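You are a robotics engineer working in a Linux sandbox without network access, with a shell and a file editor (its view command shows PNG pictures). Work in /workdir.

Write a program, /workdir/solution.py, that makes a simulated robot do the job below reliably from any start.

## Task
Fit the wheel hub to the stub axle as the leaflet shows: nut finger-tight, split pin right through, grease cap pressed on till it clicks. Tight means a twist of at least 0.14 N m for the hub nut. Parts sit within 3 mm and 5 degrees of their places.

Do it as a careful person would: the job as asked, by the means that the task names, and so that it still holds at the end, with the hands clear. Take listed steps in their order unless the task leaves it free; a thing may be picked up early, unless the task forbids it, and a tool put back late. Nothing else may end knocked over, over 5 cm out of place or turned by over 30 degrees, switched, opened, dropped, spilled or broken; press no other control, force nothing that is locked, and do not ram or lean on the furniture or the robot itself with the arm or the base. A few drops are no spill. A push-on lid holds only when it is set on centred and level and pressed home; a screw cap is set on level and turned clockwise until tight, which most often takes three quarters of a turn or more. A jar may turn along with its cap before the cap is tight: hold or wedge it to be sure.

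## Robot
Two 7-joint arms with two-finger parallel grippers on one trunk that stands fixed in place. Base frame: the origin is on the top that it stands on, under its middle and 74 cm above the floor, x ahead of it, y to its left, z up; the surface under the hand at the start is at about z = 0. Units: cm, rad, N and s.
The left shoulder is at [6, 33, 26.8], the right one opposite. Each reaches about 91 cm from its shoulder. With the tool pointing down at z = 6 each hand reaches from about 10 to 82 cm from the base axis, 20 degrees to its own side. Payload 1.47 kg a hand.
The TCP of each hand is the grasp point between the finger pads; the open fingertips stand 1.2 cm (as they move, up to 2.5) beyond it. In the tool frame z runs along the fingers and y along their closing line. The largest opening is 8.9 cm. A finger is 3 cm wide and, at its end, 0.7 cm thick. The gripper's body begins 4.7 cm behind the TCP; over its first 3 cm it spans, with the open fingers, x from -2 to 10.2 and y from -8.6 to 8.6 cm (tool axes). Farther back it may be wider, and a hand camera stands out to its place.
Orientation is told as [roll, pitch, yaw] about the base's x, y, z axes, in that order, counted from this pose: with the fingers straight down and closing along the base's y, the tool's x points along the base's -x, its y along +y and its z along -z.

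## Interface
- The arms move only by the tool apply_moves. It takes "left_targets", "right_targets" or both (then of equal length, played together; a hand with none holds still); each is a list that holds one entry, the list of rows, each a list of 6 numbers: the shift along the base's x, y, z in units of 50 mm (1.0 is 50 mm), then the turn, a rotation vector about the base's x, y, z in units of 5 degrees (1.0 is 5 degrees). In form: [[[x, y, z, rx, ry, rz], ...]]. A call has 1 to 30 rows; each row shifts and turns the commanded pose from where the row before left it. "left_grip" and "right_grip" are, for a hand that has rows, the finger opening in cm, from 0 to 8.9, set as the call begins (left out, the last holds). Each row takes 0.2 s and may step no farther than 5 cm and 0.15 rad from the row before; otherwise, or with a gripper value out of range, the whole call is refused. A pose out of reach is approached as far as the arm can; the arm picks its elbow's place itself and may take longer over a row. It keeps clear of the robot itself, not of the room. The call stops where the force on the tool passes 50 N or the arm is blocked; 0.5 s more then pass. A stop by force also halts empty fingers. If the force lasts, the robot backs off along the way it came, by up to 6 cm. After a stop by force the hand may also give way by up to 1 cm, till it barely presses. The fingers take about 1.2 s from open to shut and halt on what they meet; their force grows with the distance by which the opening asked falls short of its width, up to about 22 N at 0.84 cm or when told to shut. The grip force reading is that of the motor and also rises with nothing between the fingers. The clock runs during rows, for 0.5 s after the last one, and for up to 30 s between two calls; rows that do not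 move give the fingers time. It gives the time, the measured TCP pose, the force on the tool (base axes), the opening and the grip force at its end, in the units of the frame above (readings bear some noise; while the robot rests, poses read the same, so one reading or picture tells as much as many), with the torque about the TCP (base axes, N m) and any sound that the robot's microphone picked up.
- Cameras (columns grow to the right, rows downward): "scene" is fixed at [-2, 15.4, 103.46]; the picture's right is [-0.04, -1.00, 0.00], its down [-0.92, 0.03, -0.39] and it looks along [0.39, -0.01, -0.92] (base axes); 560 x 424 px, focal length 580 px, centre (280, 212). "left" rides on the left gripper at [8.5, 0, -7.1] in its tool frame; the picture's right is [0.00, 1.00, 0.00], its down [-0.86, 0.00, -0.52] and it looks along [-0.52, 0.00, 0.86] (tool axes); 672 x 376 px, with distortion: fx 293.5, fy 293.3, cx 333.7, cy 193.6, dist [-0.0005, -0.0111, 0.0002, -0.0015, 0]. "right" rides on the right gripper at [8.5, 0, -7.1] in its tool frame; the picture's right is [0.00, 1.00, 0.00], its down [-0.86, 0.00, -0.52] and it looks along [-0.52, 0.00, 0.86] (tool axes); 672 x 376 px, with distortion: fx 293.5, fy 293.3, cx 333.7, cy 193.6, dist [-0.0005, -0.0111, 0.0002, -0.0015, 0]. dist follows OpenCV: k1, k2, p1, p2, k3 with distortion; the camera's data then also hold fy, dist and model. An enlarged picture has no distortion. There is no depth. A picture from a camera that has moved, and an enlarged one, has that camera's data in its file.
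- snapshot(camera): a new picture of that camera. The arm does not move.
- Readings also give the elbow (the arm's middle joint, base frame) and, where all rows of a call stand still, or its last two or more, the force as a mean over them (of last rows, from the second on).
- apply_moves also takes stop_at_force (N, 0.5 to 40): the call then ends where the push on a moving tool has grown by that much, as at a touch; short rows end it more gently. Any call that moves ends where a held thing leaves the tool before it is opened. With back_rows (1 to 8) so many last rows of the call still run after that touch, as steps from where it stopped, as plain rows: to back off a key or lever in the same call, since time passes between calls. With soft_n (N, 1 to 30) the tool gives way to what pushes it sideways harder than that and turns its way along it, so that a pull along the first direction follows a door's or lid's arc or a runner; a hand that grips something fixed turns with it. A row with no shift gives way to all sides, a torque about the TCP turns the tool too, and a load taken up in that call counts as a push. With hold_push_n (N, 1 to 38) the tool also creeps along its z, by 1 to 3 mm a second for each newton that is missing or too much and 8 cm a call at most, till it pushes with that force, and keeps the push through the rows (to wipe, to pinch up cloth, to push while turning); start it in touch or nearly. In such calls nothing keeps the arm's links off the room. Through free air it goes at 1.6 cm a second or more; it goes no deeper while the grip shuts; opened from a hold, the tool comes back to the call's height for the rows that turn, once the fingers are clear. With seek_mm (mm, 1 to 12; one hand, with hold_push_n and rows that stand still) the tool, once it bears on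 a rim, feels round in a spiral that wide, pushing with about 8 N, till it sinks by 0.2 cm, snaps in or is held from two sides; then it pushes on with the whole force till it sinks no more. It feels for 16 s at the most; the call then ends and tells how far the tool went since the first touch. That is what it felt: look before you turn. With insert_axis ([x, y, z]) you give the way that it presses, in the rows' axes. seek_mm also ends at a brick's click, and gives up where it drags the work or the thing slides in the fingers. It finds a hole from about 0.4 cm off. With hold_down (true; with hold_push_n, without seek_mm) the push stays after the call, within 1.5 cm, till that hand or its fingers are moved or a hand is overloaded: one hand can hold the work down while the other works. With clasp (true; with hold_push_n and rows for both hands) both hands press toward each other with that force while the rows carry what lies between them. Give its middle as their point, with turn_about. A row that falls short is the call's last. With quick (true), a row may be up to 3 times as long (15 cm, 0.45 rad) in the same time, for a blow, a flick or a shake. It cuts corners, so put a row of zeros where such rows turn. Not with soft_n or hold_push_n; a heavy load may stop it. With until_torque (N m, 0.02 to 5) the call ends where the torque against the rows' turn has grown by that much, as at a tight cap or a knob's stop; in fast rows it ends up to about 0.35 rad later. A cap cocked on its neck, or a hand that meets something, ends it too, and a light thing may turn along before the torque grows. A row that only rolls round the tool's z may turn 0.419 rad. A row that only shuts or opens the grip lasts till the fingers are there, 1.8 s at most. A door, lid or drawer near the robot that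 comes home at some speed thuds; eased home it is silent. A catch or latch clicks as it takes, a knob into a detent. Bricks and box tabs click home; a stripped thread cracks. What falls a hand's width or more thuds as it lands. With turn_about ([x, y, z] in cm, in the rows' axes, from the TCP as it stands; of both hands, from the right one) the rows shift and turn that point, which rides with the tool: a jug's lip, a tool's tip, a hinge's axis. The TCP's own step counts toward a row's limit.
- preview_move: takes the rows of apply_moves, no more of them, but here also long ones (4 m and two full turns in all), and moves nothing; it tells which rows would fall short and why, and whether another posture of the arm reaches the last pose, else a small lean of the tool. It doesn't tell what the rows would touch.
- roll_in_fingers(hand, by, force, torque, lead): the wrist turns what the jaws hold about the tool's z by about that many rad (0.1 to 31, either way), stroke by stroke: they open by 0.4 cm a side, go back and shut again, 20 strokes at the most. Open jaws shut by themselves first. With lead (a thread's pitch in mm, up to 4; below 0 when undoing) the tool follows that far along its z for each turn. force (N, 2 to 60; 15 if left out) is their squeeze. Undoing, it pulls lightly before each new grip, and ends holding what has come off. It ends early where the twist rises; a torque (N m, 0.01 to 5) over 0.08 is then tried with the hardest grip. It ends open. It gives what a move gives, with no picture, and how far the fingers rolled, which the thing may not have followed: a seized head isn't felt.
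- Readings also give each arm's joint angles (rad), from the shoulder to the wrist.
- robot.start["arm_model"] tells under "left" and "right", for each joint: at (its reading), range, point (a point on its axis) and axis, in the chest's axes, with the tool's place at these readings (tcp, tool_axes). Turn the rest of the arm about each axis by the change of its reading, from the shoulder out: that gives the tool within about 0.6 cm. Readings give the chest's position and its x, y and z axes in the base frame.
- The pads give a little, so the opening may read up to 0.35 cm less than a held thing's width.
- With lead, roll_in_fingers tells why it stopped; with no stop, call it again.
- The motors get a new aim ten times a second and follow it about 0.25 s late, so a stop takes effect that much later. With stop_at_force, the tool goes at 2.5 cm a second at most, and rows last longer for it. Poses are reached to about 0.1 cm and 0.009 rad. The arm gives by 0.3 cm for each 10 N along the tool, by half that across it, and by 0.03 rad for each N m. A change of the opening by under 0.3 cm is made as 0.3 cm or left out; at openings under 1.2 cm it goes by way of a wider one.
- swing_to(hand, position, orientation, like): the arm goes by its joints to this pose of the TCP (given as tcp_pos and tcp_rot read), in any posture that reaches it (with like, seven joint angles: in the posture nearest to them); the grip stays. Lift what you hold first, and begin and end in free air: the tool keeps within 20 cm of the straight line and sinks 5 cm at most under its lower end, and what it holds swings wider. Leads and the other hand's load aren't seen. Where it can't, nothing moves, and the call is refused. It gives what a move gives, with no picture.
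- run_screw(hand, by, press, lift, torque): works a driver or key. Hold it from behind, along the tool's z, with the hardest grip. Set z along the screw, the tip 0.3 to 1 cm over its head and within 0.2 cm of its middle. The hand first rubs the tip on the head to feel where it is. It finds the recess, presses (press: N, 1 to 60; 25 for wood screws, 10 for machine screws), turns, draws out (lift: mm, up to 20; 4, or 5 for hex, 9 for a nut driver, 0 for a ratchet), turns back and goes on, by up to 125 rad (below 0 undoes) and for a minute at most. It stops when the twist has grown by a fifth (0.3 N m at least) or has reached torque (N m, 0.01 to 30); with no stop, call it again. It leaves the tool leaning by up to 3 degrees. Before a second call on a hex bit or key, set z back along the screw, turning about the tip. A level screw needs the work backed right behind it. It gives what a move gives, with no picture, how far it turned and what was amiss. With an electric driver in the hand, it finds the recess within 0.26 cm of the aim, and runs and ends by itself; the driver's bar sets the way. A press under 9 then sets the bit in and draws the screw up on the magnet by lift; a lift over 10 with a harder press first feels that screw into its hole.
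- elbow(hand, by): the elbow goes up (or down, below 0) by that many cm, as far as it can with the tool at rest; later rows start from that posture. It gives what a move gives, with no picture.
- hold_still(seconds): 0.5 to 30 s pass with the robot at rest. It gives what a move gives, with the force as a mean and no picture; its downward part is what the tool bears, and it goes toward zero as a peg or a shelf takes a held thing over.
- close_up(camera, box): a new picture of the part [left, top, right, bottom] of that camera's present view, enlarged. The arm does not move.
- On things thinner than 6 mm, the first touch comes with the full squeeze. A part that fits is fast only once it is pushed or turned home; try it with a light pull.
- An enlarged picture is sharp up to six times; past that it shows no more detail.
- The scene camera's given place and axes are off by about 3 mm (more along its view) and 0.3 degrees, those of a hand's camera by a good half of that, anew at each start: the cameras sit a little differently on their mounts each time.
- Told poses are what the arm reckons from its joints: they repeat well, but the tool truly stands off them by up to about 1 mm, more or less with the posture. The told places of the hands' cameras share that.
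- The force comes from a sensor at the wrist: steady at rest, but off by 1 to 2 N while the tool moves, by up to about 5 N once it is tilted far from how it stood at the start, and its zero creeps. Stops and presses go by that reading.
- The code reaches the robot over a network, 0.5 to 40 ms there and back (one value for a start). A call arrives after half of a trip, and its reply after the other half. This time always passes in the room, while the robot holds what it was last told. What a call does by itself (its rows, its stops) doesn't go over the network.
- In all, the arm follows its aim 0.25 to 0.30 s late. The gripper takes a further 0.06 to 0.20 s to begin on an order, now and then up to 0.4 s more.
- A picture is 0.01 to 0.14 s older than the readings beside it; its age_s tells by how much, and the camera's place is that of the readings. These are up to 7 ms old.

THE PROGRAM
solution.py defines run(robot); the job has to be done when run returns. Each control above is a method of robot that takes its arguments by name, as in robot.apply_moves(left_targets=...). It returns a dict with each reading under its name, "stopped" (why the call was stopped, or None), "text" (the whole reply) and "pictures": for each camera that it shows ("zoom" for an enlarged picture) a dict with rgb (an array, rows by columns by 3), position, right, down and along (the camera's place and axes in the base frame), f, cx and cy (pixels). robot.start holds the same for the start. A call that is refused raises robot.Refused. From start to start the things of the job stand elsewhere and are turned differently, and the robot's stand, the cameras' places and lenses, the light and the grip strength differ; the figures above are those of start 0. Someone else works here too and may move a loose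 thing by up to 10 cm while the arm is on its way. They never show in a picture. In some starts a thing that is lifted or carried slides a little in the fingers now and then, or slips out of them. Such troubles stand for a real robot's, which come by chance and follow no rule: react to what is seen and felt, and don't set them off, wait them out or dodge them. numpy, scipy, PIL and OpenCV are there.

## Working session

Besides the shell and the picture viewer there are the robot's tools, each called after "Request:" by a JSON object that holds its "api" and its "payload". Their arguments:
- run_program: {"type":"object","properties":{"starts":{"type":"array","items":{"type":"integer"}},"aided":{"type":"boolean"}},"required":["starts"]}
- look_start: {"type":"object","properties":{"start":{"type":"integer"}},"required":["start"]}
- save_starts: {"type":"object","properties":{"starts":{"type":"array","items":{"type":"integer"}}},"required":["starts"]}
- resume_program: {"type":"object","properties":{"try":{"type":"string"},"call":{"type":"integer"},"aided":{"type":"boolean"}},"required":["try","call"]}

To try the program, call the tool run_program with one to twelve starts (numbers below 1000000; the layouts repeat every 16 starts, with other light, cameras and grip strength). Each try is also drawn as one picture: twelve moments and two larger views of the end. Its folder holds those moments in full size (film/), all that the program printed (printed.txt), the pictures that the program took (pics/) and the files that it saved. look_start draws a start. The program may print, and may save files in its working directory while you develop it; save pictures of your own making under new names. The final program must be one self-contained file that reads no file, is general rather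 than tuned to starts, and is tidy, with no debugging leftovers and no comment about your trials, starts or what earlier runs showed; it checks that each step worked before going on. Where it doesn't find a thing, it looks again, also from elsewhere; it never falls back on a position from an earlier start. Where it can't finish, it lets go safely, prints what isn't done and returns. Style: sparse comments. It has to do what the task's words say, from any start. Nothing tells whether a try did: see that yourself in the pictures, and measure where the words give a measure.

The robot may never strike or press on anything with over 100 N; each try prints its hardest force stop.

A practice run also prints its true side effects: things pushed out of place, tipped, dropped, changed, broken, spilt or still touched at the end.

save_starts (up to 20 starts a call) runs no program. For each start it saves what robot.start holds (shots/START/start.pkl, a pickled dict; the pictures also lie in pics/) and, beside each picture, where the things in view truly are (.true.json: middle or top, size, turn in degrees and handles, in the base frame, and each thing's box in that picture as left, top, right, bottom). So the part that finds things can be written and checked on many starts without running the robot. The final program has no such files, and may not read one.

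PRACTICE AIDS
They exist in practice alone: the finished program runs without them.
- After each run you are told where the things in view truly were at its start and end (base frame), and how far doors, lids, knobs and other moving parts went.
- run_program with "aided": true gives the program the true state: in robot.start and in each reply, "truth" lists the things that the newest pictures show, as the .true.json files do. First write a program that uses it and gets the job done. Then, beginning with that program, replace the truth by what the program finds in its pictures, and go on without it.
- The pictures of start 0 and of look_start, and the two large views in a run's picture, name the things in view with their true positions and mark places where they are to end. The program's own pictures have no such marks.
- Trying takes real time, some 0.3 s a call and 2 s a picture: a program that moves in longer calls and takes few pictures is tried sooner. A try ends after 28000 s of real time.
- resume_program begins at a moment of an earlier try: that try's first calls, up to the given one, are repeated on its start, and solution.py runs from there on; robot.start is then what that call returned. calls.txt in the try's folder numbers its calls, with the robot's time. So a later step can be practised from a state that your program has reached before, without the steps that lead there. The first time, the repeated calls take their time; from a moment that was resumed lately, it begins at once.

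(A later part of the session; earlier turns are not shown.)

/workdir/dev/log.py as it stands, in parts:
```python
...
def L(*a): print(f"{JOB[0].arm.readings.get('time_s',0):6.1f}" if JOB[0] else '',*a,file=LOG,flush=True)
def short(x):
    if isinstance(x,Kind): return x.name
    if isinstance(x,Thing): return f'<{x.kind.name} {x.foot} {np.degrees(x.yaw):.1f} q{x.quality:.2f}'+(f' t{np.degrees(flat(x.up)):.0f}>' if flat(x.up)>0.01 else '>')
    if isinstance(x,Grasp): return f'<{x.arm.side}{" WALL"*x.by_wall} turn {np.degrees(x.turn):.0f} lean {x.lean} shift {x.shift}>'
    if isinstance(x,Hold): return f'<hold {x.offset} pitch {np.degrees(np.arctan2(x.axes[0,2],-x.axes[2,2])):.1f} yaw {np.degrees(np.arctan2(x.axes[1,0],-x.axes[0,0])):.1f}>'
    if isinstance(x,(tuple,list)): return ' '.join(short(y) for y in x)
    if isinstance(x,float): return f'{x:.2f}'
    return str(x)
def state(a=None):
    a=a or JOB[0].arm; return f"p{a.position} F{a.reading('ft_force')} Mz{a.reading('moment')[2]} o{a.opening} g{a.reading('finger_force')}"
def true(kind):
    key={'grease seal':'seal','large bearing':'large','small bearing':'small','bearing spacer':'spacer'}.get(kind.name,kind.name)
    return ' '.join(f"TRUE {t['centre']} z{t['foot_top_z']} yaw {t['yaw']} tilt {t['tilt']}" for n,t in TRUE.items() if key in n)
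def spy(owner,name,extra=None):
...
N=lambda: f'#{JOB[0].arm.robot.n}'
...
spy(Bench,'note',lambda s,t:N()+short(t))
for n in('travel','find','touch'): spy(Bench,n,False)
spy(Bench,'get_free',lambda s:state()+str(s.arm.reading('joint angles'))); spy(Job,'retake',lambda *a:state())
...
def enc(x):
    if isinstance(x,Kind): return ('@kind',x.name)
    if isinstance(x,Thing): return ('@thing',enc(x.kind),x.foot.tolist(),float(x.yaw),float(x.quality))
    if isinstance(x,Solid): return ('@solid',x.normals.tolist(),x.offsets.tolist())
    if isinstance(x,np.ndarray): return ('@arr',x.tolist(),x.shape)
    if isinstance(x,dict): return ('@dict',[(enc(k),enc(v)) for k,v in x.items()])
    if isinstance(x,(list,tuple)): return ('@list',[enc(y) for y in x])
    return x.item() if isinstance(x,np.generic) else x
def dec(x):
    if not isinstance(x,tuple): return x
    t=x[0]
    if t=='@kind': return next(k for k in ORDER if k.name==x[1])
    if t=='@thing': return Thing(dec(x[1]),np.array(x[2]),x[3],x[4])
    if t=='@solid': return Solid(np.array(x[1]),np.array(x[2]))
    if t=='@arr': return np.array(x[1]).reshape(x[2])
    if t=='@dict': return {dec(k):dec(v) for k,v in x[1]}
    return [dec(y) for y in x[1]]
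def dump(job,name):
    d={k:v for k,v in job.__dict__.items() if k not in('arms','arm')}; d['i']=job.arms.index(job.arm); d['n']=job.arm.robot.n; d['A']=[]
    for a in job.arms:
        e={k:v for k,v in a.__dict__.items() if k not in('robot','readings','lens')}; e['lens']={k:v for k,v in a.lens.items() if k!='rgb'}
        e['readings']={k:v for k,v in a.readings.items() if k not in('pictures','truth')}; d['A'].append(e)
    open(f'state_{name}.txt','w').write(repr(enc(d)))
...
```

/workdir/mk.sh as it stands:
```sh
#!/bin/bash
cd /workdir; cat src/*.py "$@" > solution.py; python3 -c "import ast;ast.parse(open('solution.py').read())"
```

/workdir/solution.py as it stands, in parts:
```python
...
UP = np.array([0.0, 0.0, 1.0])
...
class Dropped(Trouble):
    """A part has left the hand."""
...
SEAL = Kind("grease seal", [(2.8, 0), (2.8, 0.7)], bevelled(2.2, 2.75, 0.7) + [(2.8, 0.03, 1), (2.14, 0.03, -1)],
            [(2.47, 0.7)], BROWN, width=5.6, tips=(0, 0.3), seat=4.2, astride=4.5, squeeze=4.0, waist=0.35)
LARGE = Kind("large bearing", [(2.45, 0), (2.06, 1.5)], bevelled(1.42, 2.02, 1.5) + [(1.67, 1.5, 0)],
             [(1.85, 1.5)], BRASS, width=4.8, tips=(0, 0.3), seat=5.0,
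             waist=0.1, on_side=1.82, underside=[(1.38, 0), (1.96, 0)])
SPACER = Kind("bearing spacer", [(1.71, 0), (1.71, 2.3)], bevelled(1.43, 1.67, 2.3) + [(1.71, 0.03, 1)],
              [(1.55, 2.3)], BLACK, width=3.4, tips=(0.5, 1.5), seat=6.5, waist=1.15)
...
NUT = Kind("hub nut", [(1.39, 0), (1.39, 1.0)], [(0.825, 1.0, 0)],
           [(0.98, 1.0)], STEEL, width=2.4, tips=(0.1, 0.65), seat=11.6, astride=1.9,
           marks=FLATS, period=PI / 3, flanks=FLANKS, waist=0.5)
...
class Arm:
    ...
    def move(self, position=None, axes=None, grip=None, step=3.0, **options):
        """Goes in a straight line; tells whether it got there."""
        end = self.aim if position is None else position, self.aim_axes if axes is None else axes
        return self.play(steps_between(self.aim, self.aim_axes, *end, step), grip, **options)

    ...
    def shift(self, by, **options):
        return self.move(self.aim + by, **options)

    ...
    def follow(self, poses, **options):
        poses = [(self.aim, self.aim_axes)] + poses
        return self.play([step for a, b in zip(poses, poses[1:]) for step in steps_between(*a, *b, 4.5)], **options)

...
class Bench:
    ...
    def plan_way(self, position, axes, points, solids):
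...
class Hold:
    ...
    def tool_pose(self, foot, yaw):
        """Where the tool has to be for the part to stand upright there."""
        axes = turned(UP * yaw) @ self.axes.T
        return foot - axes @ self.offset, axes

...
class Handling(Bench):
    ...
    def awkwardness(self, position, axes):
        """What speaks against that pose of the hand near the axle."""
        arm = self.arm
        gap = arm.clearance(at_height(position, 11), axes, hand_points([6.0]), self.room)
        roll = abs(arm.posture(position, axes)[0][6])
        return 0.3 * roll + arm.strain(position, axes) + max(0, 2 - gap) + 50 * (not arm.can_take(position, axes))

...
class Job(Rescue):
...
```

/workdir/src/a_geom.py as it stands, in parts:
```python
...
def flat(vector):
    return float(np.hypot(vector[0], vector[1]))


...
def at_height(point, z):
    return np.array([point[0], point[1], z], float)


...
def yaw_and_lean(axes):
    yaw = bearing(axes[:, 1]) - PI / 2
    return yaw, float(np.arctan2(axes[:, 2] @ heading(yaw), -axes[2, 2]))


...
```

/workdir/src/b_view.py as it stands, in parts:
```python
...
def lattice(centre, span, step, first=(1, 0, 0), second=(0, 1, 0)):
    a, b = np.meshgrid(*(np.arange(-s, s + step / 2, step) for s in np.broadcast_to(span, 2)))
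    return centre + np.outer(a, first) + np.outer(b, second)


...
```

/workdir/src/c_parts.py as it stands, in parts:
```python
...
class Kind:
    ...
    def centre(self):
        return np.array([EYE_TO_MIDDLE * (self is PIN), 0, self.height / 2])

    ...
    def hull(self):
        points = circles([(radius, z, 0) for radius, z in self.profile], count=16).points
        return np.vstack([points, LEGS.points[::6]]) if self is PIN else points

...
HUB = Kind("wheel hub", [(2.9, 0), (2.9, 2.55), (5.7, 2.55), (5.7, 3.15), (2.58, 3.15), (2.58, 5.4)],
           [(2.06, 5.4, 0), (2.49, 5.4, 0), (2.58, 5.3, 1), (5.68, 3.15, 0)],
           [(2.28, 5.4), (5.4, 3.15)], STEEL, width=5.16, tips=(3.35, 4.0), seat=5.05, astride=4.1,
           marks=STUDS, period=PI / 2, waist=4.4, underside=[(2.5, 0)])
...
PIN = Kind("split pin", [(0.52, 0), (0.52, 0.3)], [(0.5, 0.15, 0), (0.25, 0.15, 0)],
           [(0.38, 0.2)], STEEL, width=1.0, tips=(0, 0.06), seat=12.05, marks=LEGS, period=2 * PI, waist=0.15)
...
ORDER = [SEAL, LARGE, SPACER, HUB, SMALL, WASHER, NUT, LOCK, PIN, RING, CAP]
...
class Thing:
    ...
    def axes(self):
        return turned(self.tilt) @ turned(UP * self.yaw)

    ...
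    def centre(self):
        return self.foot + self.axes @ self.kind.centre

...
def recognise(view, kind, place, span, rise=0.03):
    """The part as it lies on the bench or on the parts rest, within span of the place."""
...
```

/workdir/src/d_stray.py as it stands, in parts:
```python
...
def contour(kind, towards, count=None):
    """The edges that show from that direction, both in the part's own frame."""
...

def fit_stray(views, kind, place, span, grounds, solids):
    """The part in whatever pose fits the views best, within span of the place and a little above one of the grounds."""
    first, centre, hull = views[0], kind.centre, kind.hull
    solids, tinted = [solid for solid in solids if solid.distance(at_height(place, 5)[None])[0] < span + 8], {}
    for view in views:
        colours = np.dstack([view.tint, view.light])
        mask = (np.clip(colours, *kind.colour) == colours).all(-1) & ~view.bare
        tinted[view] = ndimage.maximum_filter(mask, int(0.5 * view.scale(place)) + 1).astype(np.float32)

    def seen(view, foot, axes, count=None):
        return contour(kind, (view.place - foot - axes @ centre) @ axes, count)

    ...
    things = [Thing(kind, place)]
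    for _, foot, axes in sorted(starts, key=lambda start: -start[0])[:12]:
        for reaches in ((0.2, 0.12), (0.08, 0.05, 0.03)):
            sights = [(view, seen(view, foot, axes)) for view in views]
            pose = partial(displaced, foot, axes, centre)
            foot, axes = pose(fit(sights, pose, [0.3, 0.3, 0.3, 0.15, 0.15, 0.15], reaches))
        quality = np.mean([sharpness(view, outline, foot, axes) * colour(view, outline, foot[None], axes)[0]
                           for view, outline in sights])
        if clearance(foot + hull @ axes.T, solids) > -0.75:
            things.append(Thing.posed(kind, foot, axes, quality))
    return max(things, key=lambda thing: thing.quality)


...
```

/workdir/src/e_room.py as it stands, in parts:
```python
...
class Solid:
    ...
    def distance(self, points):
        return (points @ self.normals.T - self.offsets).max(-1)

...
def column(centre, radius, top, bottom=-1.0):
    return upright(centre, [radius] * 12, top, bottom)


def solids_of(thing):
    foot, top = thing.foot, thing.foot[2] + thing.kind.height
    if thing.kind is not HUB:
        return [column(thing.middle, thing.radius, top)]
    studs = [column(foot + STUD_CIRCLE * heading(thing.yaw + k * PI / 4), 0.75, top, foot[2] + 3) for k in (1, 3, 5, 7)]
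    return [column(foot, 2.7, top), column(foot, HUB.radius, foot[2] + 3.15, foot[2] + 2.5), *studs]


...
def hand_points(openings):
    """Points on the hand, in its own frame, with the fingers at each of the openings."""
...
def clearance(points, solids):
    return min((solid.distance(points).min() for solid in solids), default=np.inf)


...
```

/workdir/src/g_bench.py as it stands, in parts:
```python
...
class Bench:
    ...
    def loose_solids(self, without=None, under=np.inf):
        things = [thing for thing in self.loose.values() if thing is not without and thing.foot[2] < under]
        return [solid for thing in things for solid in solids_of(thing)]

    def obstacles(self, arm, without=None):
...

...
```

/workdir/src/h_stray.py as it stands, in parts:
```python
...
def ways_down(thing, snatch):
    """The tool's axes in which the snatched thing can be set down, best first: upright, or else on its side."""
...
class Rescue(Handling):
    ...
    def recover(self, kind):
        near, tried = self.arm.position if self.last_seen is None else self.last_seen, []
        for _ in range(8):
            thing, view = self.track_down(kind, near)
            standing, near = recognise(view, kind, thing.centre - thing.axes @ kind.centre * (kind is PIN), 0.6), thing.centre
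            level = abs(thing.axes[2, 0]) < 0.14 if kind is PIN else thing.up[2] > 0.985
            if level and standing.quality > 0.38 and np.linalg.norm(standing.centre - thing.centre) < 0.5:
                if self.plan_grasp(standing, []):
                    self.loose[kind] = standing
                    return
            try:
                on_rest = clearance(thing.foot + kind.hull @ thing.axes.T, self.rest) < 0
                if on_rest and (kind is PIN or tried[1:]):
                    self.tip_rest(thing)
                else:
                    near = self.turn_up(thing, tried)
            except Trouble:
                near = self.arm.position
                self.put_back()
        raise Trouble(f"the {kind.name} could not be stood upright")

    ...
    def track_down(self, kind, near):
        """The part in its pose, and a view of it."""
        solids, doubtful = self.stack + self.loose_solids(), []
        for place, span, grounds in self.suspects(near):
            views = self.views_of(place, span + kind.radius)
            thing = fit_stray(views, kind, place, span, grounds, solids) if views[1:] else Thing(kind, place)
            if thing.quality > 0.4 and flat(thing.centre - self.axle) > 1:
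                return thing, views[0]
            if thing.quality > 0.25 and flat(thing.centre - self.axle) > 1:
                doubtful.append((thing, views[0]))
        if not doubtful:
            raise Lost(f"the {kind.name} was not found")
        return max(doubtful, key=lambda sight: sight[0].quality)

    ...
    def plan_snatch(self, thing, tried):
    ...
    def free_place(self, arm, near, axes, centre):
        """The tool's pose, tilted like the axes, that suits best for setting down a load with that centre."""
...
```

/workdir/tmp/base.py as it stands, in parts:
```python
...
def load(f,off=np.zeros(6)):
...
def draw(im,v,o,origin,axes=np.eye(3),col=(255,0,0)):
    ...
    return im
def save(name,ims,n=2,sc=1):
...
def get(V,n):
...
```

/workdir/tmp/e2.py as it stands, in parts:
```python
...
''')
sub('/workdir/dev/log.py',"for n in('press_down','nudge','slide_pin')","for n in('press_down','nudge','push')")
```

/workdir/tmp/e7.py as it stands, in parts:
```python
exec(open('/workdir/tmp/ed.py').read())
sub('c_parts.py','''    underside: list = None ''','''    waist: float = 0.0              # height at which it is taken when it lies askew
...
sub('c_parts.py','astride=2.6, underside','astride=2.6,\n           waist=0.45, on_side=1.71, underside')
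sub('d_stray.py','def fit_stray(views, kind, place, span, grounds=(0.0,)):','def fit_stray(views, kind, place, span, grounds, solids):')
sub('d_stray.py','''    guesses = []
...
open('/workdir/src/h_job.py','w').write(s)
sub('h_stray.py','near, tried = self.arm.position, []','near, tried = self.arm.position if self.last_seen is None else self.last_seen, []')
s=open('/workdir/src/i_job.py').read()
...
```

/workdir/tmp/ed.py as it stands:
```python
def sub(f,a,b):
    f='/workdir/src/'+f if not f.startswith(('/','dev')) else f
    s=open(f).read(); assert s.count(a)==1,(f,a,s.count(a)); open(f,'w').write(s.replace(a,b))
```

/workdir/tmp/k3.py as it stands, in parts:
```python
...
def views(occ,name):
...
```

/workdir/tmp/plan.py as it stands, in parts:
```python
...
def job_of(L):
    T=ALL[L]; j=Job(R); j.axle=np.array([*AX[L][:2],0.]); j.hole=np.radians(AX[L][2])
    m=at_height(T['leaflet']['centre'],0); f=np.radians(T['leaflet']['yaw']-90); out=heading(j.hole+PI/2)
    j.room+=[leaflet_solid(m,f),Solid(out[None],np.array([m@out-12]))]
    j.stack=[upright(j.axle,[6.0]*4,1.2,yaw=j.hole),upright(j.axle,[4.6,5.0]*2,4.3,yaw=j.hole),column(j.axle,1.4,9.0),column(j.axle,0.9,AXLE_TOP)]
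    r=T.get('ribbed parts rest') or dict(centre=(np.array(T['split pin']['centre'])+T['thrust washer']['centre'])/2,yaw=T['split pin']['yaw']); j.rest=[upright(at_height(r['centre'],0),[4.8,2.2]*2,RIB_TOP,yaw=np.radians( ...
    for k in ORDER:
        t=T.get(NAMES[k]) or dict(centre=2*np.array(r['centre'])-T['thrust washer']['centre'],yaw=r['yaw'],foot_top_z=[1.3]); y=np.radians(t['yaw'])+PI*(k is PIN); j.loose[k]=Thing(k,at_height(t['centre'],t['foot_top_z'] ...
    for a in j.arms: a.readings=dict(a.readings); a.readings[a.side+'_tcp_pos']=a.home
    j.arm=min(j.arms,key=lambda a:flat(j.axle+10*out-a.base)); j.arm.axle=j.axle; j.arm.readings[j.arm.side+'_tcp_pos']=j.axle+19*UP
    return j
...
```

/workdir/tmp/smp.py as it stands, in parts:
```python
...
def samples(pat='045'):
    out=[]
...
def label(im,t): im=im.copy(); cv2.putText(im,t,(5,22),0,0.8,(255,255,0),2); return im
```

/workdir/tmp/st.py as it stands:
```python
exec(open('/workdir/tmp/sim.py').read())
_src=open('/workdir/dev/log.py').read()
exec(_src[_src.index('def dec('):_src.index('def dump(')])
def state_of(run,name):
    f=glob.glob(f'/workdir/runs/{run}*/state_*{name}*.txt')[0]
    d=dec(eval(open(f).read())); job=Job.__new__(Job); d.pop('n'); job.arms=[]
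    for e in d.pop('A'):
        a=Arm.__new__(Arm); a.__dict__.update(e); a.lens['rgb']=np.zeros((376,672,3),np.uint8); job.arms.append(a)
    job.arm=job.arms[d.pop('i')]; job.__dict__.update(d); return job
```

```bash
cd /workdir && cat tmp/sim.py && python3 - <<'P'
exec(open('tmp/ed.py').read())
f='/workdir/dev/log.py'
sub(f,"for n in('travel','find','touch'): spy(Bench,n,False)","""for n in('travel','touch'): spy(Bench,n,False)
for n in('recover','take','seize'): spy(Job,n,False)
spy(Job,'track_down',lambda s,k,n:N()+' '+true(k)); spy(None,'fit_stray',lambda v,k,p,sp,g,so:f'{N()} n{len(v)} at {p} span {sp:.1f}')
spy(Job,'plan_snatch'); spy(Job,'turn_up',lambda *a:N()+state()); spy(Job,'tip_rest',lambda *a:N()+state()); spy(Job,'set_down',lambda s,p,o:f'{N()} at {p} {np.degrees(yaw_and_lean(s.arm.aim_axes))}')""")
sub(f,"    if isinstance(x,(tuple,list)): return ' '.join(short(y) for y in x)","""    if isinstance(x,Snatch): return f'<snatch {x.position} {np.degrees(yaw_and_lean(x.axes))} w{x.width:.1f}>'
    if isinstance(x,Arm): return x.side
    if isinstance(x,View): return ''
    if isinstance(x,(tuple,list)): return ' '.join(short(y) for y in x)""")
sub(f,"(f' t{np.degrees(flat(x.up)):.0f}>' if flat(x.up)>0.01 else '>')","(f' t{np.degrees(np.linalg.norm(x.tilt)):.0f}>' if np.linalg.norm(x.tilt)>0.01 else '>')")
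sub(f,"float(x.yaw),float(x.quality))","float(x.yaw),float(x.quality),[float(t) for t in x.tilt])")
sub(f,"np.array(x[2]),x[3],x[4])","np.array(x[2]),*x[3:])")
P
cat > tmp/t1.py <<'P'
exec(open('/workdir/tmp/smp.py').read())
from multiprocessing import Pool
SS=[s for s in samples('045') if s['calls'] and (s['hard'] if sys.argv[1]=='hard' else sys.argv[1]=='all' or s['id'] in sys.argv[1].split(',') or SHORT[s['kind']] in sys.argv[1].split(','))]
def scene(s):
    j=state_of(s['run'],f"s{s['state']}_"); c=np.array(s['truth']['centre'])
    j.stack=j.stack[:4]+[x for t in j.fitted for x in solids_of(t)]; j.loose.pop(s['kind'],None)
    return j
def one(i):
    s=SS[i]; k=s['kind']; views=[get(s['V'],n) for n in s['calls']]; c=np.array(s['truth']['centre']); t0=time.time(); j=scene(s)
    th=fit_stray(views,k,at_height(c,0)+[0.7,-0.6,0],3,(0.3,) if c[2]<5 else (1.5,5,8.7),j.stack+j.loose_solids())
    tl=np.degrees(np.linalg.norm(th.tilt)); tt=s['truth']['tilt']
    if not k.underside: tl=min(tl,180-tl); tt=min(tt,180-tt)
    bad=np.linalg.norm(th.centre-c)>0.3 or abs(tl-tt)>8
    im=views[0].rgb.copy(); draw(im,views[0],contour(k,(views[0].place-th.centre)@th.axes),th.foot,th.axes)
    return bad,s['hard'],f"{s['id']} {SHORT[k]} n{len(views)} q{th.quality:.2f} d{np.round(th.centre-c,1)} z{c[2]} r{flat(c-j.axle):.0f} t{tl:.0f}/{tt} {time.time()-t0:.0f}s"+' BAD'*int(bad),label(im[:,130:540],s['id']),th.quality,(s['id'],th.foot,th.yaw,th.quality,th.tilt)
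if __name__=='__main__':
  with Pool(2) as p: R=p.map(one,range(len(SS)),1)
  for r in R:
    if r[0] or r[1] or len(R)<20: print(r[2])
  print('easy q',sorted(round(r[4],2) for r in R if not r[1])[:10])
  if any(r[0] for r in R): save('m',[r[3] for r in R if r[0]],4,0.8)
  if sys.argv[1]=='all': pickle.dump({r[5][0]:r[5][1:] for r in R},open('/workdir/tmp/fits.pkl','wb'))
P
time python3 tmp/t1.py all
```

```text
exec(open('/workdir/tmp/base.py').read())
for f in ['f_arm','g_bench','h_job','h_stray','i_job']: exec(open('/workdir/src/'+f+'.py').read())
class FakeArm:
    def __init__(s,V,n,axle=None):
        s.v=get(V,n); _,_,s.position,s.axes,s.opening,_=V[n]; s.axle=axle
    def close_up(s,*a): return s.v
Q=[]
_r=refine
def refine(*a,**k):
    r=_r(*a,**k); Q.append((round(r[0],2),np.round(r[1],2).tolist(),round(float(np.degrees(np.arccos(min(1,r[2][2,2])))),1))); return r
def hold_of(kind,off,yaw=0): return Hold(Grasp(kind,None,0),np.array(off,float),TOOL_DOWN.T@turned(UP*np.radians(yaw)))
67.0 pin n3 q0.51 d[ 0.1  0.  -0.1] z0.2 r15 t14/0 5s BAD
67.4 cap n3 q0.58 d[0. 0. 0.] z1.9 r24 t180/180 11s
67.12 spacer n3 q0.77 d[0.1 0.  0. ] z1.9 r28 t33/34 5s
67.13 seal n3 q0.80 d[-0. -0.  0.] z1.1 r10 t14/14 4s
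67.14 hub n3 q0.26 d[ 0.2 -0.4  0.1] z2.7 r12 t10/0 16s BAD
68.0 pin n3 q0.45 d[-0.1  0.1  0. ] z1.1 r31 t15/16 4s
68.1 large n3 q0.53 d[-0.1 -0.  -0. ] z0.8 r24 t178/180 7s
68.8 cap n3 q0.58 d[-0.   0.   0.1] z1.9 r13 t180/180 15s
69.0 pin n3 q0.44 d[ 0.  -0.1  0.1] z0.3 r22 t7/90 5s BAD
69.2 small n3 q0.42 d[ 0.  -0.   0.1] z0.7 r19 t174/180 8s
69.4 nut n3 q0.35 d[-1.2 -3.4  1.7] z1.2 r9 t67/90 14s BAD
69.7 washer n3 q0.71 d[ 0.  -0.1 -0.1] z1.1 r21 t28/29 6s
69.8 lock n3 q0.53 d[-0.   0.  -0.1] z0.9 r15 t178/180 9s
69.10 cap n3 q0.29 d[-0.   0.  -0.1] z2.6 r10 t94/97 10s
69.11 ring n3 q0.33 d[ 0.  -0.  -0.1] z3.8 r6 t90/90 5s
70.6 cap n3 q0.59 d[0.  0.  0.1] z1.9 r14 t179/180 10s
70.10 lock n3 q0.53 d[ 0.   0.  -0.1] z0.9 r21 t176/180 7s
70.12 ring n3 q0.72 d[-0. -0. -0.] z8.0 r6 t41/41 6s
70.14 small n3 q0.45 d[0. 0. 0.] z0.7 r17 t178/180 6s
71.0 pin n3 q0.54 d[-0.2 -0.1 -0.2] z1.1 r19 t20/17 3s
71.1 washer n3 q0.72 d[-0.1 -0.  -0.1] z10.7 r4 t1/2 10s
71.3 lock n1 q0.59 d[ 0.1 -0.2 -0.4] z1.2 r26 t159/158 7s BAD
71.6 cap n3 q0.53 d[-0.1 -0.1 -0.1] z1.9 r20 t180/180 10s
71.7 small n3 q0.53 d[-0.1 -0.1  0. ] z0.7 r26 t173/180 8s
72.1 large n2 q0.54 d[ 0.  -0.1 -0.1] z2.2 r26 t104/103 6s
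72.3 seal n3 q0.75 d[-0.1  0.  -0. ] z1.4 r15 t22/22 5s
72.7 cap n3 q0.61 d[-0.  0. -0.] z1.9 r23 t180/180 10s
73.0 pin n3 q0.68 d[-0.2  0.  -0.3] z0.2 r16 t4/0 5s BAD
73.1 washer n3 q0.71 d[-0.1  0.  -0.2] z0.4 r15 t6/6 8s
73.5 ring n3 q0.70 d[-0.1  0.  -0.1] z6.5 r7 t53/53 7s
73.6 cap n3 q0.53 d[-0.1  0.  -0.2] z2.3 r14 t169/169 11s
73.7 small n3 q0.73 d[-0.1 -0.  -0.1] z1.4 r9 t28/28 8s
73.8 lock n3 q0.45 d[-0.1 -0.  -0.2] z1.7 r10 t41/44 7s
74.0 pin n3 q0.51 d[ 0.1 -0.  -0. ] z0.6 r29 t16/0 4s BAD
74.2 small n2 q0.57 d[0.  0.  0.2] z0.7 r34 t174/180 6s
74.4 ring n3 q0.48 d[ 0.1 -0.  -0. ] z2.5 r14 t49/46 5s
74.5 cap n3 q0.65 d[ 0.1 -0.1 -0. ] z1.9 r15 t180/180 9s
easy q [np.float32(0.26), np.float32(0.44), np.float32(0.47), np.float32(0.47), np.float32(0.48), np.float32(0.49), np.float32(0.49), np.float32(0.5), np.float32(0.51), np.float32(0.51)]
real	6m10.084s
user	9m53.518s
sys	0m2.737s
```

View /workdir/tmp/m.png

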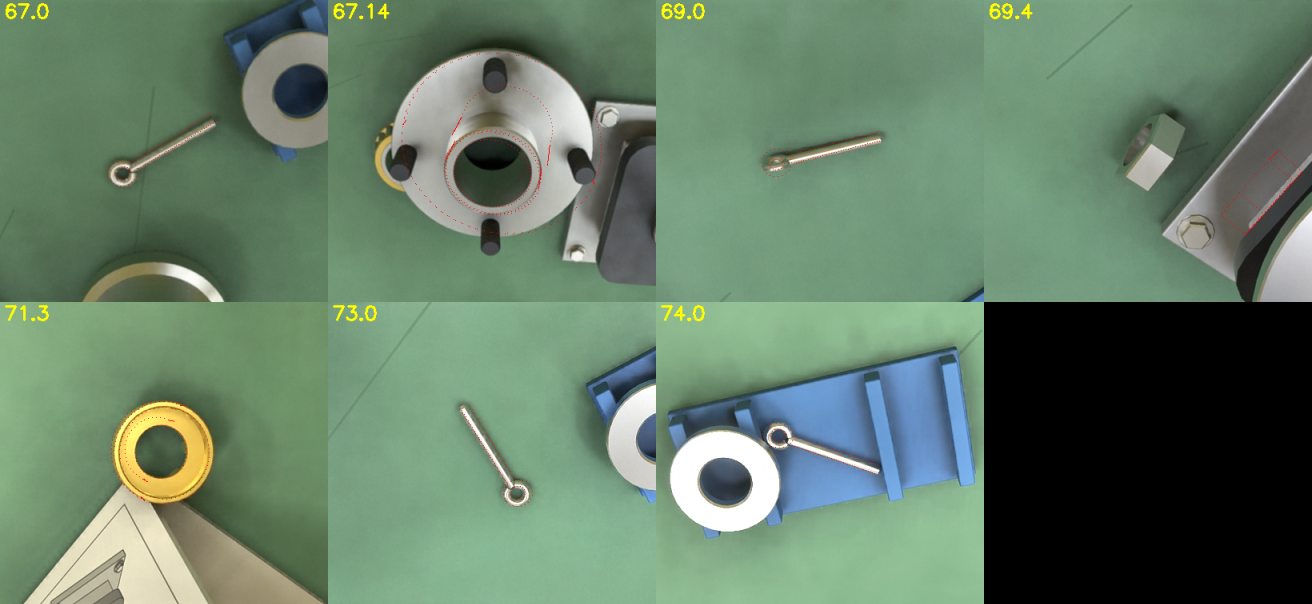

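```bash
cd /workdir && cat > tmp/t2.py <<'P'
import sys; sys.argv=['x','67.14,69.4']
exec(open('/workdir/tmp/t1.py').read().replace("__name__=='__main__'","0"))
ims=[]
for s in SS:
    k=s['kind']; views=[get(s['V'],n) for n in s['calls']]; c=np.array(s['truth']['centre']); j=scene(s)
    for span in (0.6,):
        th=fit_stray(views,k,at_height(c,0),span,(0.3,),[]); print(s['id'],th.quality,th.centre-c,np.degrees(th.tilt), clearance(th.foot+k.hull@th.axes.T,j.stack+j.loose_solids()))
        for v in views:
            im=v.rgb.copy(); draw(im,v,contour(k,(v.place-th.centre)@th.axes),th.foot,th.axes); ims.append(im[:,130:540])
    print([round(recognise(v,k,c,1).quality,2) for v in views])
save('m',ims,3)
P
python3 tmp/t2.py
```

```text
67.14 0.5455019 [ 0.004 -0.002 -0.039] [-0.253  0.086  0.   ] -0.9513557489932148
[np.float32(0.59), 0.71, np.float32(0.71)]
69.4 0.4265963 [ 0.     0.03  -0.013] [ 62.064 -62.107   0.   ] 1.7070567465491564
[np.float32(0.01), np.float32(0.0), np.float32(0.01)]
```

View /workdir/tmp/m.png

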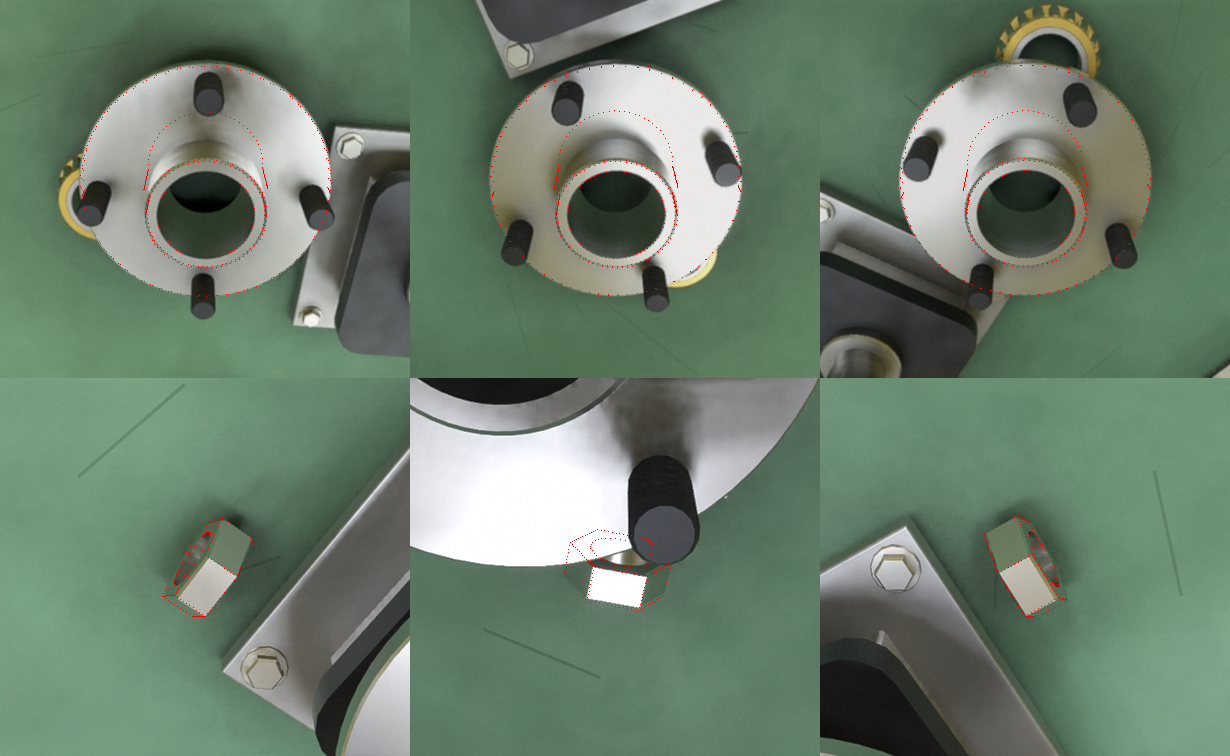

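```bash
cd /workdir && python3 - <<'P'
exec(open('tmp/ed.py').read())
f='d_stray.py'
sub(f,'''def fit_stray(views, kind, place, span, grounds, solids):''','''def fit_stray(views, kind, place, span, grounds, fixed, loose):''')
sub(f,'''    solids, tinted = [solid for solid in solids if solid.distance(at_height(place, 5)[None])[0] < span + 8], {}''',
'''    solids, tinted = [solid for solid in fixed + loose if solid.distance(at_height(place, 5)[None])[0] < span + 8], {}''')
sub(f,"hull @ axes.T, solids) > -0.75","hull @ axes.T, fixed) > -0.75")
f='h_stray.py'
sub(f,'''        solids, doubtful = self.stack + self.loose_solids(), []
''','''        known, doubtful = (self.stack, self.loose_solids()), []
''')
sub(f,"grounds, solids) if views","grounds, *known) if views")
sub('/workdir/tmp/t1.py',"j.stack+j.loose_solids())","j.stack,j.loose_solids())")
P
cat > tmp/t3.py <<'P'
import sys; sys.argv=['x','all']
exec(open('/workdir/tmp/t1.py').read().replace("__name__=='__main__'","0"))
FITS=pickle.load(open('/workdir/tmp/fits.pkl','rb'))
rng=np.random.default_rng(1)
jobs=[]
for i,s in enumerate(SS):
    j=scene(s); c=np.array(s['truth']['centre'])
    near=flat(c-j.axle)<11
    if len(s['calls'])<2 or (not near and i%4): continue
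    ks=[k for k in j.to_fit if k is not s['kind'] and k is not HUB and (k not in j.loose or flat(j.loose[k].foot-c)>10)]
    for k in rng.permutation(len(ks))[:2]: jobs.append((i,ks[k].name,near))
print(len(jobs))
def one(a):
    i,name,near=a; k=next(k for k in ORDER if k.name==name)
    s=SS[i]; views=[get(s['V'],n) for n in s['calls']]; c=np.array(s['truth']['centre']); j=scene(s)
    me=[column(c,s['kind'].radius+1.5*(s['kind'] is PIN),s['truth']['foot_top_z'][1],s['truth']['foot_top_z'][0]-0.3)]
    th=fit_stray(views,k,at_height(c,6*near),4,(1.5,5,8.7) if near else (0.3,),j.stack,j.loose_solids()+me)
    im=views[0].rgb.copy(); draw(im,views[0],contour(k,(views[0].place-th.centre)@th.axes),th.foot,th.axes)
    return th.quality,f"{s['id']} {SHORT[k]} q{th.quality:.2f} z{th.centre[2]:.1f} r{flat(th.centre-j.axle):.1f}",im
with Pool(2) as p: R=p.map(one,jobs,1)
R.sort(key=lambda r:-r[0])
print([r[1] for r in R[:24]]); print([round(float(r[0]),2) for r in R[24:]])
save('m',[label(r[2][:,130:540],r[1]) for r in R[:12]],4,0.8)
P
time python3 tmp/t3.py
```

```text
71
['73.10 pin q0.49 z1.5 r22.3', '73.8 pin q0.42 z0.4 r6.2', '68.10 small q0.36 z1.8 r11.0', '67.12 nut q0.34 z1.4 r26.3', '67.12 washer q0.32 z2.3 r26.2', '68.2 lock q0.31 z2.5 r10.7', '68.11 washer q0.30 z1.7 r5.7', '67.13 washer q0.27 z2.0 r5.9', '68.2 washer q0.26 z2.0 r10.6', '73.7 pin q0.26 z0.1 r6.1', '71.1 lock q0.25 z11.1 r3.9', '68.6 washer q0.25 z1.8 r11.0', '74.7 lock q0.22 z0.8 r25.7', '70.8 lock q0.21 z2.1 r28.3', '70.12 nut q0.20 z1.2 r6.6', '68.11 lock q0.20 z8.0 r8.5', '67.13 large q0.20 z1.8 r9.9', '73.5 nut q0.19 z7.9 r4.3', '73.5 pin q0.19 z7.6 r5.7', '70.8 pin q0.19 z1.1 r25.3', '69.4 washer q0.19 z5.1 r4.8', '70.7 lock q0.18 z2.7 r6.0', '68.5 washer q0.17 z1.3 r20.7', '67.0 lock q0.17 z2.1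 r19.7']
[0.17, 0.16, 0.16, 0.16, 0.16, 0.16, 0.16, 0.16, 0.16, 0.15, 0.15, 0.14, 0.14, 0.13, 0.12, 0.12, 0.11, 0.1, 0.1, 0.1, 0.1, 0.09, 0.09, 0.08, 0.08, 0.07, 0.05, 0.05, 0.03, 0.03, 0.03, 0.02, 0.02, 0.02, 0.01, 0.01, 0.0, 0.0, 0.0, 0.0, 0.0, 0.0, 0.0, 0.0, 0.0, 0.0, 0.0]
real	5m32.659s
user	10m19.218s
sys	0m1.520s
```

View /workdir/tmp/m.png

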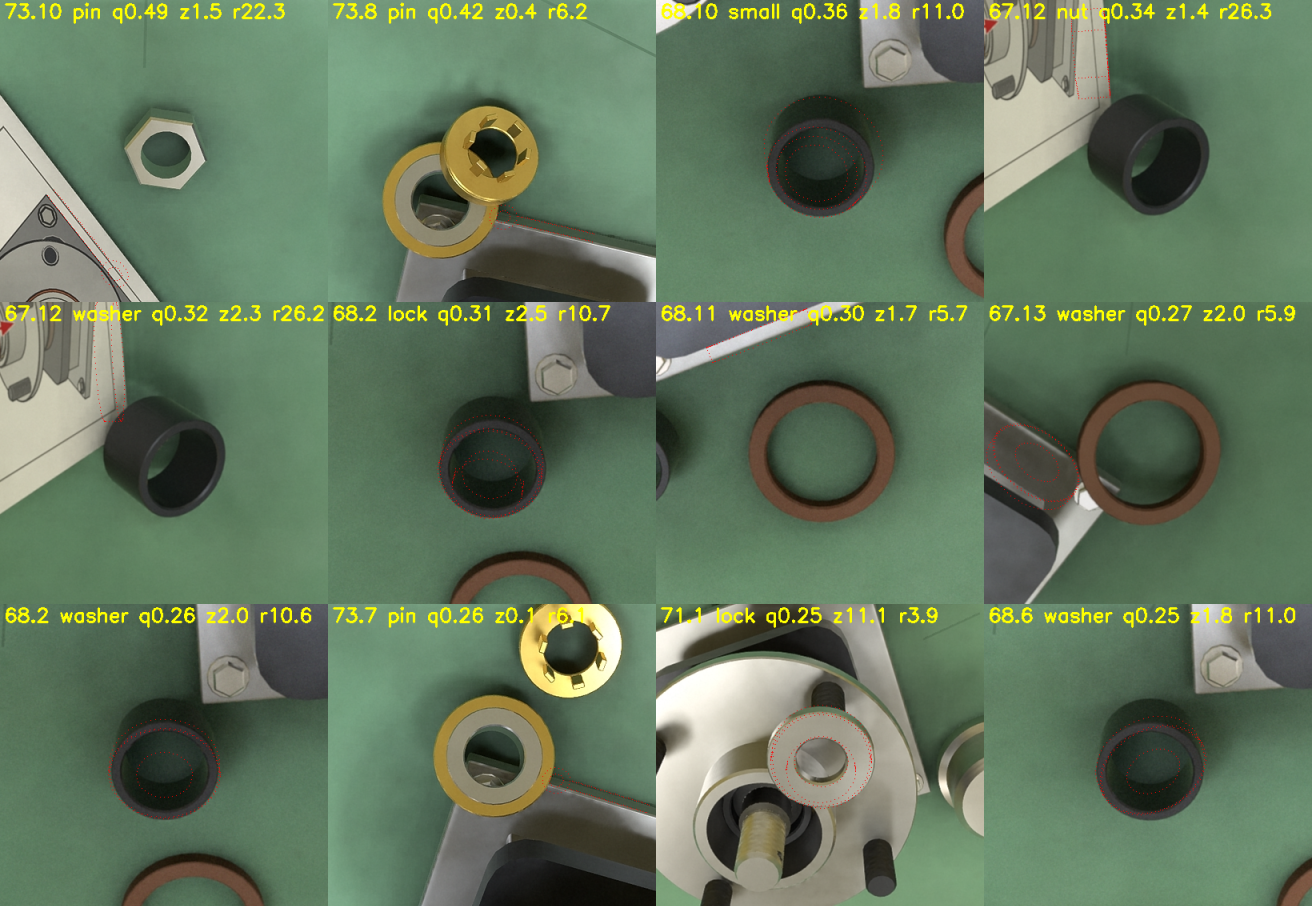

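```bash
cd /workdir && python3 - <<'P'
exec(open('tmp/ed.py').read())
f='h_stray.py'
sub(f,"(self.stack, self.loose_solids()), []","(self.stack, self.loose_solids() + self.room[:-1]), []")
sub(f,"if thing.quality > 0.4 and","if thing.quality > 0.43 and")
sub(f,"        near, tried = self.arm.position if self.last_seen is None else self.last_seen, []\n","        near, tried = self.arm.position if self.last_seen is None else self.last_seen, []\n        self.last_seen = None\n")
P
cat > tmp/t4.py <<'P'
import sys; sys.argv=['x','hard']
exec(open('/workdir/tmp/t1.py').read().replace("__name__=='__main__'","0"))
FITS=pickle.load(open('/workdir/tmp/fits.pkl','rb'))
def one(i):
    s=SS[i]; k=s['kind']; j=scene(s); th=Thing(k,*FITS[s['id']]); t0=time.time()
    j.bare_spots=[p for p in lattice(np.array([42.0,0,0]),(32,72),4.0) if 14<p[0]<62 and abs(p[1])<60]
    o=f"{s['id']} {SHORT[k]} t{np.degrees(np.linalg.norm(th.tilt)):.0f} z{th.centre[2]:.1f}"
    if clearance(th.foot+k.hull@th.axes.T,j.rest)<0: o+=' REST'
    try:
        arm,sn=j.plan_snatch(th,[]); t1=time.time()
        gap=arm.clearance(sn.position,sn.axes,hand_points([sn.opening,sn.width]),j.obstacles(arm))
        load=(th.foot+k.hull@th.axes.T-sn.position)@sn.axes
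        o+=f" {'same' if arm is j.arm else 'OTHER'} lean{yaw_and_lean(sn.axes)[1]:.1f} w{sn.width:.1f} gap{gap:.1f}"
        for n,(c,ax) in enumerate(ways_down(th,sn)):
            r=j.free_place(arm,th.centre,ax,load.mean(0))
            if r:
                up=r[1]@sn.axes.T@th.up
                o+=f" -> way{n} c{c:.1f} lean{yaw_and_lean(r[1])[1]:.1f} tilt{np.degrees(np.arccos(up[2])):.0f} dist{flat(r[0]-th.centre):.0f}"; break
        else: o+=' NO PLACE'
        o+=f' {t1-t0:.0f}+{time.time()-t1:.0f}s'
    except Trouble as e: o+=' '+str(e)
    return o
with Pool(2) as p: print('\n'.join(p.map(one,range(len(SS)),1)))
P
time python3 tmp/t4.py
```

```text
67.4 cap t180 z1.9 same lean0.3 w5.6 gap1.5 -> way0 c3.7 lean-1.1 tilt99 dist57 2+1s
67.12 spacer t33 z1.9 same lean0.0 w3.4 gap1.4 -> way0 c0.6 lean-0.4 tilt10 dist10 1+0s
67.13 seal t14 z1.1 same lean0.3 w5.6 gap1.5 -> way0 c0.1 lean0.0 tilt3 dist33 2+0s
68.0 pin t15 z1.1 REST same lean-0.6 w1.0 gap-0.0 -> way0 c0.6 lean-0.8 tilt6 dist15 3+0s
68.1 large t178 z0.8 same lean0.3 w4.8 gap1.8 -> way0 c3.8 lean-1.1 tilt102 dist43 2+1s
68.8 cap t180 z2.0 same lean0.3 w5.6 gap2.1 -> way0 c3.7 lean-1.1 tilt99 dist6 2+0s
69.0 pin t7 z0.4 same lean0.0 w1.0 gap3.8 -> way0 c0.8 lean0.0 tilt7 dist4 0+0s
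69.2 small t174 z0.8 same lean0.7 w0.8 gap5.7 -> way0 c5.2 lean-0.9 tilt88 dist7 0+0s
69.4 nut t67 z2.9 same lean0.3 w2.8 gap-0.2 -> way0 c1.7 lean-1.1 tilt148 dist15 3+0s
69.7 washer t28 z1.0 REST same lean0.0 w3.6 gap0.3 -> way0 c0.8 lean0.2 tilt19 dist11 3+0s
69.8 lock t178 z0.8 same lean0.6 w3.3 gap2.2 -> way0 c3.5 lean-1.0 tilt90 dist33 2+1s
69.10 cap t94 z2.5 same lean0.0 w5.6 gap0.4 -> way0 c1.6 lean-1.1 tilt31 dist28 1+1s
69.11 ring t90 z3.7 same lean0.3 w5.9 gap-0.2 -> way0 c0.9 lean-1.1 tilt10 dist16 2+0s
70.6 cap t179 z2.0 same lean0.3 w5.6 gap1.5 -> way0 c3.8 lean-1.1 tilt100 dist28 2+0s
70.10 lock t176 z0.8 same lean0.6 w3.3 gap5.1 -> way0 c3.8 lean-1.0 tilt93 dist8 2+0s
70.12 ring t41 z8.0 same lean0.0 w5.9 gap0.4 -> way0 c0.6 lean-0.6 tilt6 dist19 1+0s
70.14 small t178 z0.7 same lean0.7 w0.8 gap2.1 -> way0 c5.3 lean-0.9 tilt89 dist7 0+1s
71.0 pin t20 z0.9 REST same lean0.6 w1.0 gap-0.2 -> way0 c0.7 lean0.3 tilt15 dist11 3+0s
71.1 washer t1 z10.6 same lean0.0 w3.6 gap0.8 -> way0 c0.3 lean-0.1 tilt7 dist19 5+0s
71.3 lock t159 z0.8 same lean0.3 w3.3 gap0.1 -> way0 c5.9 lean-1.2 tilt112 dist52 5+1s
71.6 cap t180 z1.8 same lean0.3 w5.6 gap1.6 -> way0 c3.7 lean-1.1 tilt100 dist17 2+0s
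71.7 small t173 z0.7 same lean0.7 w0.8 gap3.5 -> way0 c5.5 lean-0.9 tilt92 dist17 0+2s
72.1 large t104 z2.1 same lean-0.6 w4.8 gap-0.9 -> way0 c3.4 lean-0.6 tilt104 dist48 5+1s
72.3 seal t22 z1.4 same lean0.0 w5.6 gap0.7 -> way0 c0.6 lean0.1 tilt16 dist26 1+0s
72.7 cap t180 z1.9 same lean0.3 w5.6 gap2.0 -> way0 c3.7 lean-1.1 tilt99 dist14 2+0s
73.1 washer t6 z0.2 same lean-0.3 w3.6 gap0.1 -> way0 c0.3 lean-0.2 tilt4 dist16 1+0s
73.5 ring t53 z6.4 same lean0.0 w5.9 gap1.4 -> way0 c0.6 lean-0.8 tilt7 dist17 1+0s
73.6 cap t169 z2.1 same lean0.3 w5.6 gap2.2 -> way0 c3.7 lean-0.9 tilt101 dist22 2+0s
73.7 small t28 z1.3 same lean0.3 w3.9 gap0.0 -> way0 c0.3 lean-0.1 tilt8 dist9 2+0s
73.8 lock t41 z1.5 same lean-0.3 w3.3 gap0.4 -> way0 c0.5 lean0.2 tilt13 dist12 1+0s
74.0 pin t16 z0.6 REST same lean-0.6 w1.0 gap-0.6 -> way0 c0.8 lean-0.5 tilt16 dist12 2+0s
74.2 small t174 z0.9 same lean0.7 w0.8 gap2.6 -> way0 c5.7 lean-0.9 tilt95 dist61 0+1s
74.4 ring t49 z2.5 same lean0.0 w5.9 gap0.5 -> way0 c0.9 lean0.5 tilt20 dist11 1+0s
74.5 cap t180 z1.9 same lean0.3 w5.6 gap2.9 -> way0 c3.7 lean-1.1 tilt100 dist21 2+0s
real	0m40.182s
user	1m16.895s
sys	0m0.081s
```

```bash
cd /workdir && cat > dev/hack_drop.py <<'P'

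_bring=Job.bring; DONE=set(); RNG=[]
def bring(s,hold,place,yaws):
    kind,arm=hold.kind,s.arm
    if not RNG: RNG.append(np.random.default_rng(int(abs(arm.axle[0])*1e5)%100000))
    rng=RNG[0]; first=kind not in DONE; DONE.add(kind)
    if first and rng.random()<{SEAL:.3,LARGE:.5,SPACER:.3,HUB:.2,NUT:.4}.get(kind,.75):
        yaw=min(yaws,key=lambda y:yaws[y]+s.awkwardness(*hold.tool_pose(place(y),y)))
        way=s.plan_way(*hold.tool_pose(place(yaw),yaw),np.vstack([hand_points([arm.opening]),s.load]),s.obstacles(arm))
        u=rng.random(); g=min(8.9,kind.width+1.0)
        with suppress(Dropped):
            if u<0.15: phase='lift'; arm.shift(0.5*UP,grip=g)
            elif u<0.3: phase='rise'; arm.move(at_height(arm.aim,way[0][0][2]),grip=g)
            else:
                arm.move(at_height(arm.aim,way[0][0][2])); k=int(rng.integers(0,max(1,len(way)-3))); phase=f'way {k}/{len(way)}'
                if k: arm.follow(way[1:k+1])
                arm.follow(way[k+1:k+4],grip=g)
        L('HACK DROP',kind.name,phase); raise Dropped('hack '+kind.name)
    return _bring(s,hold,place,yaws)
Job.bring=bring
P
./mk.sh dev/log.py dev/hack_drop.py && python3 -c "
import os; os.chdir('/tmp'); exec(open('/workdir/solution.py').read())"
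```

```text
(no output)
```

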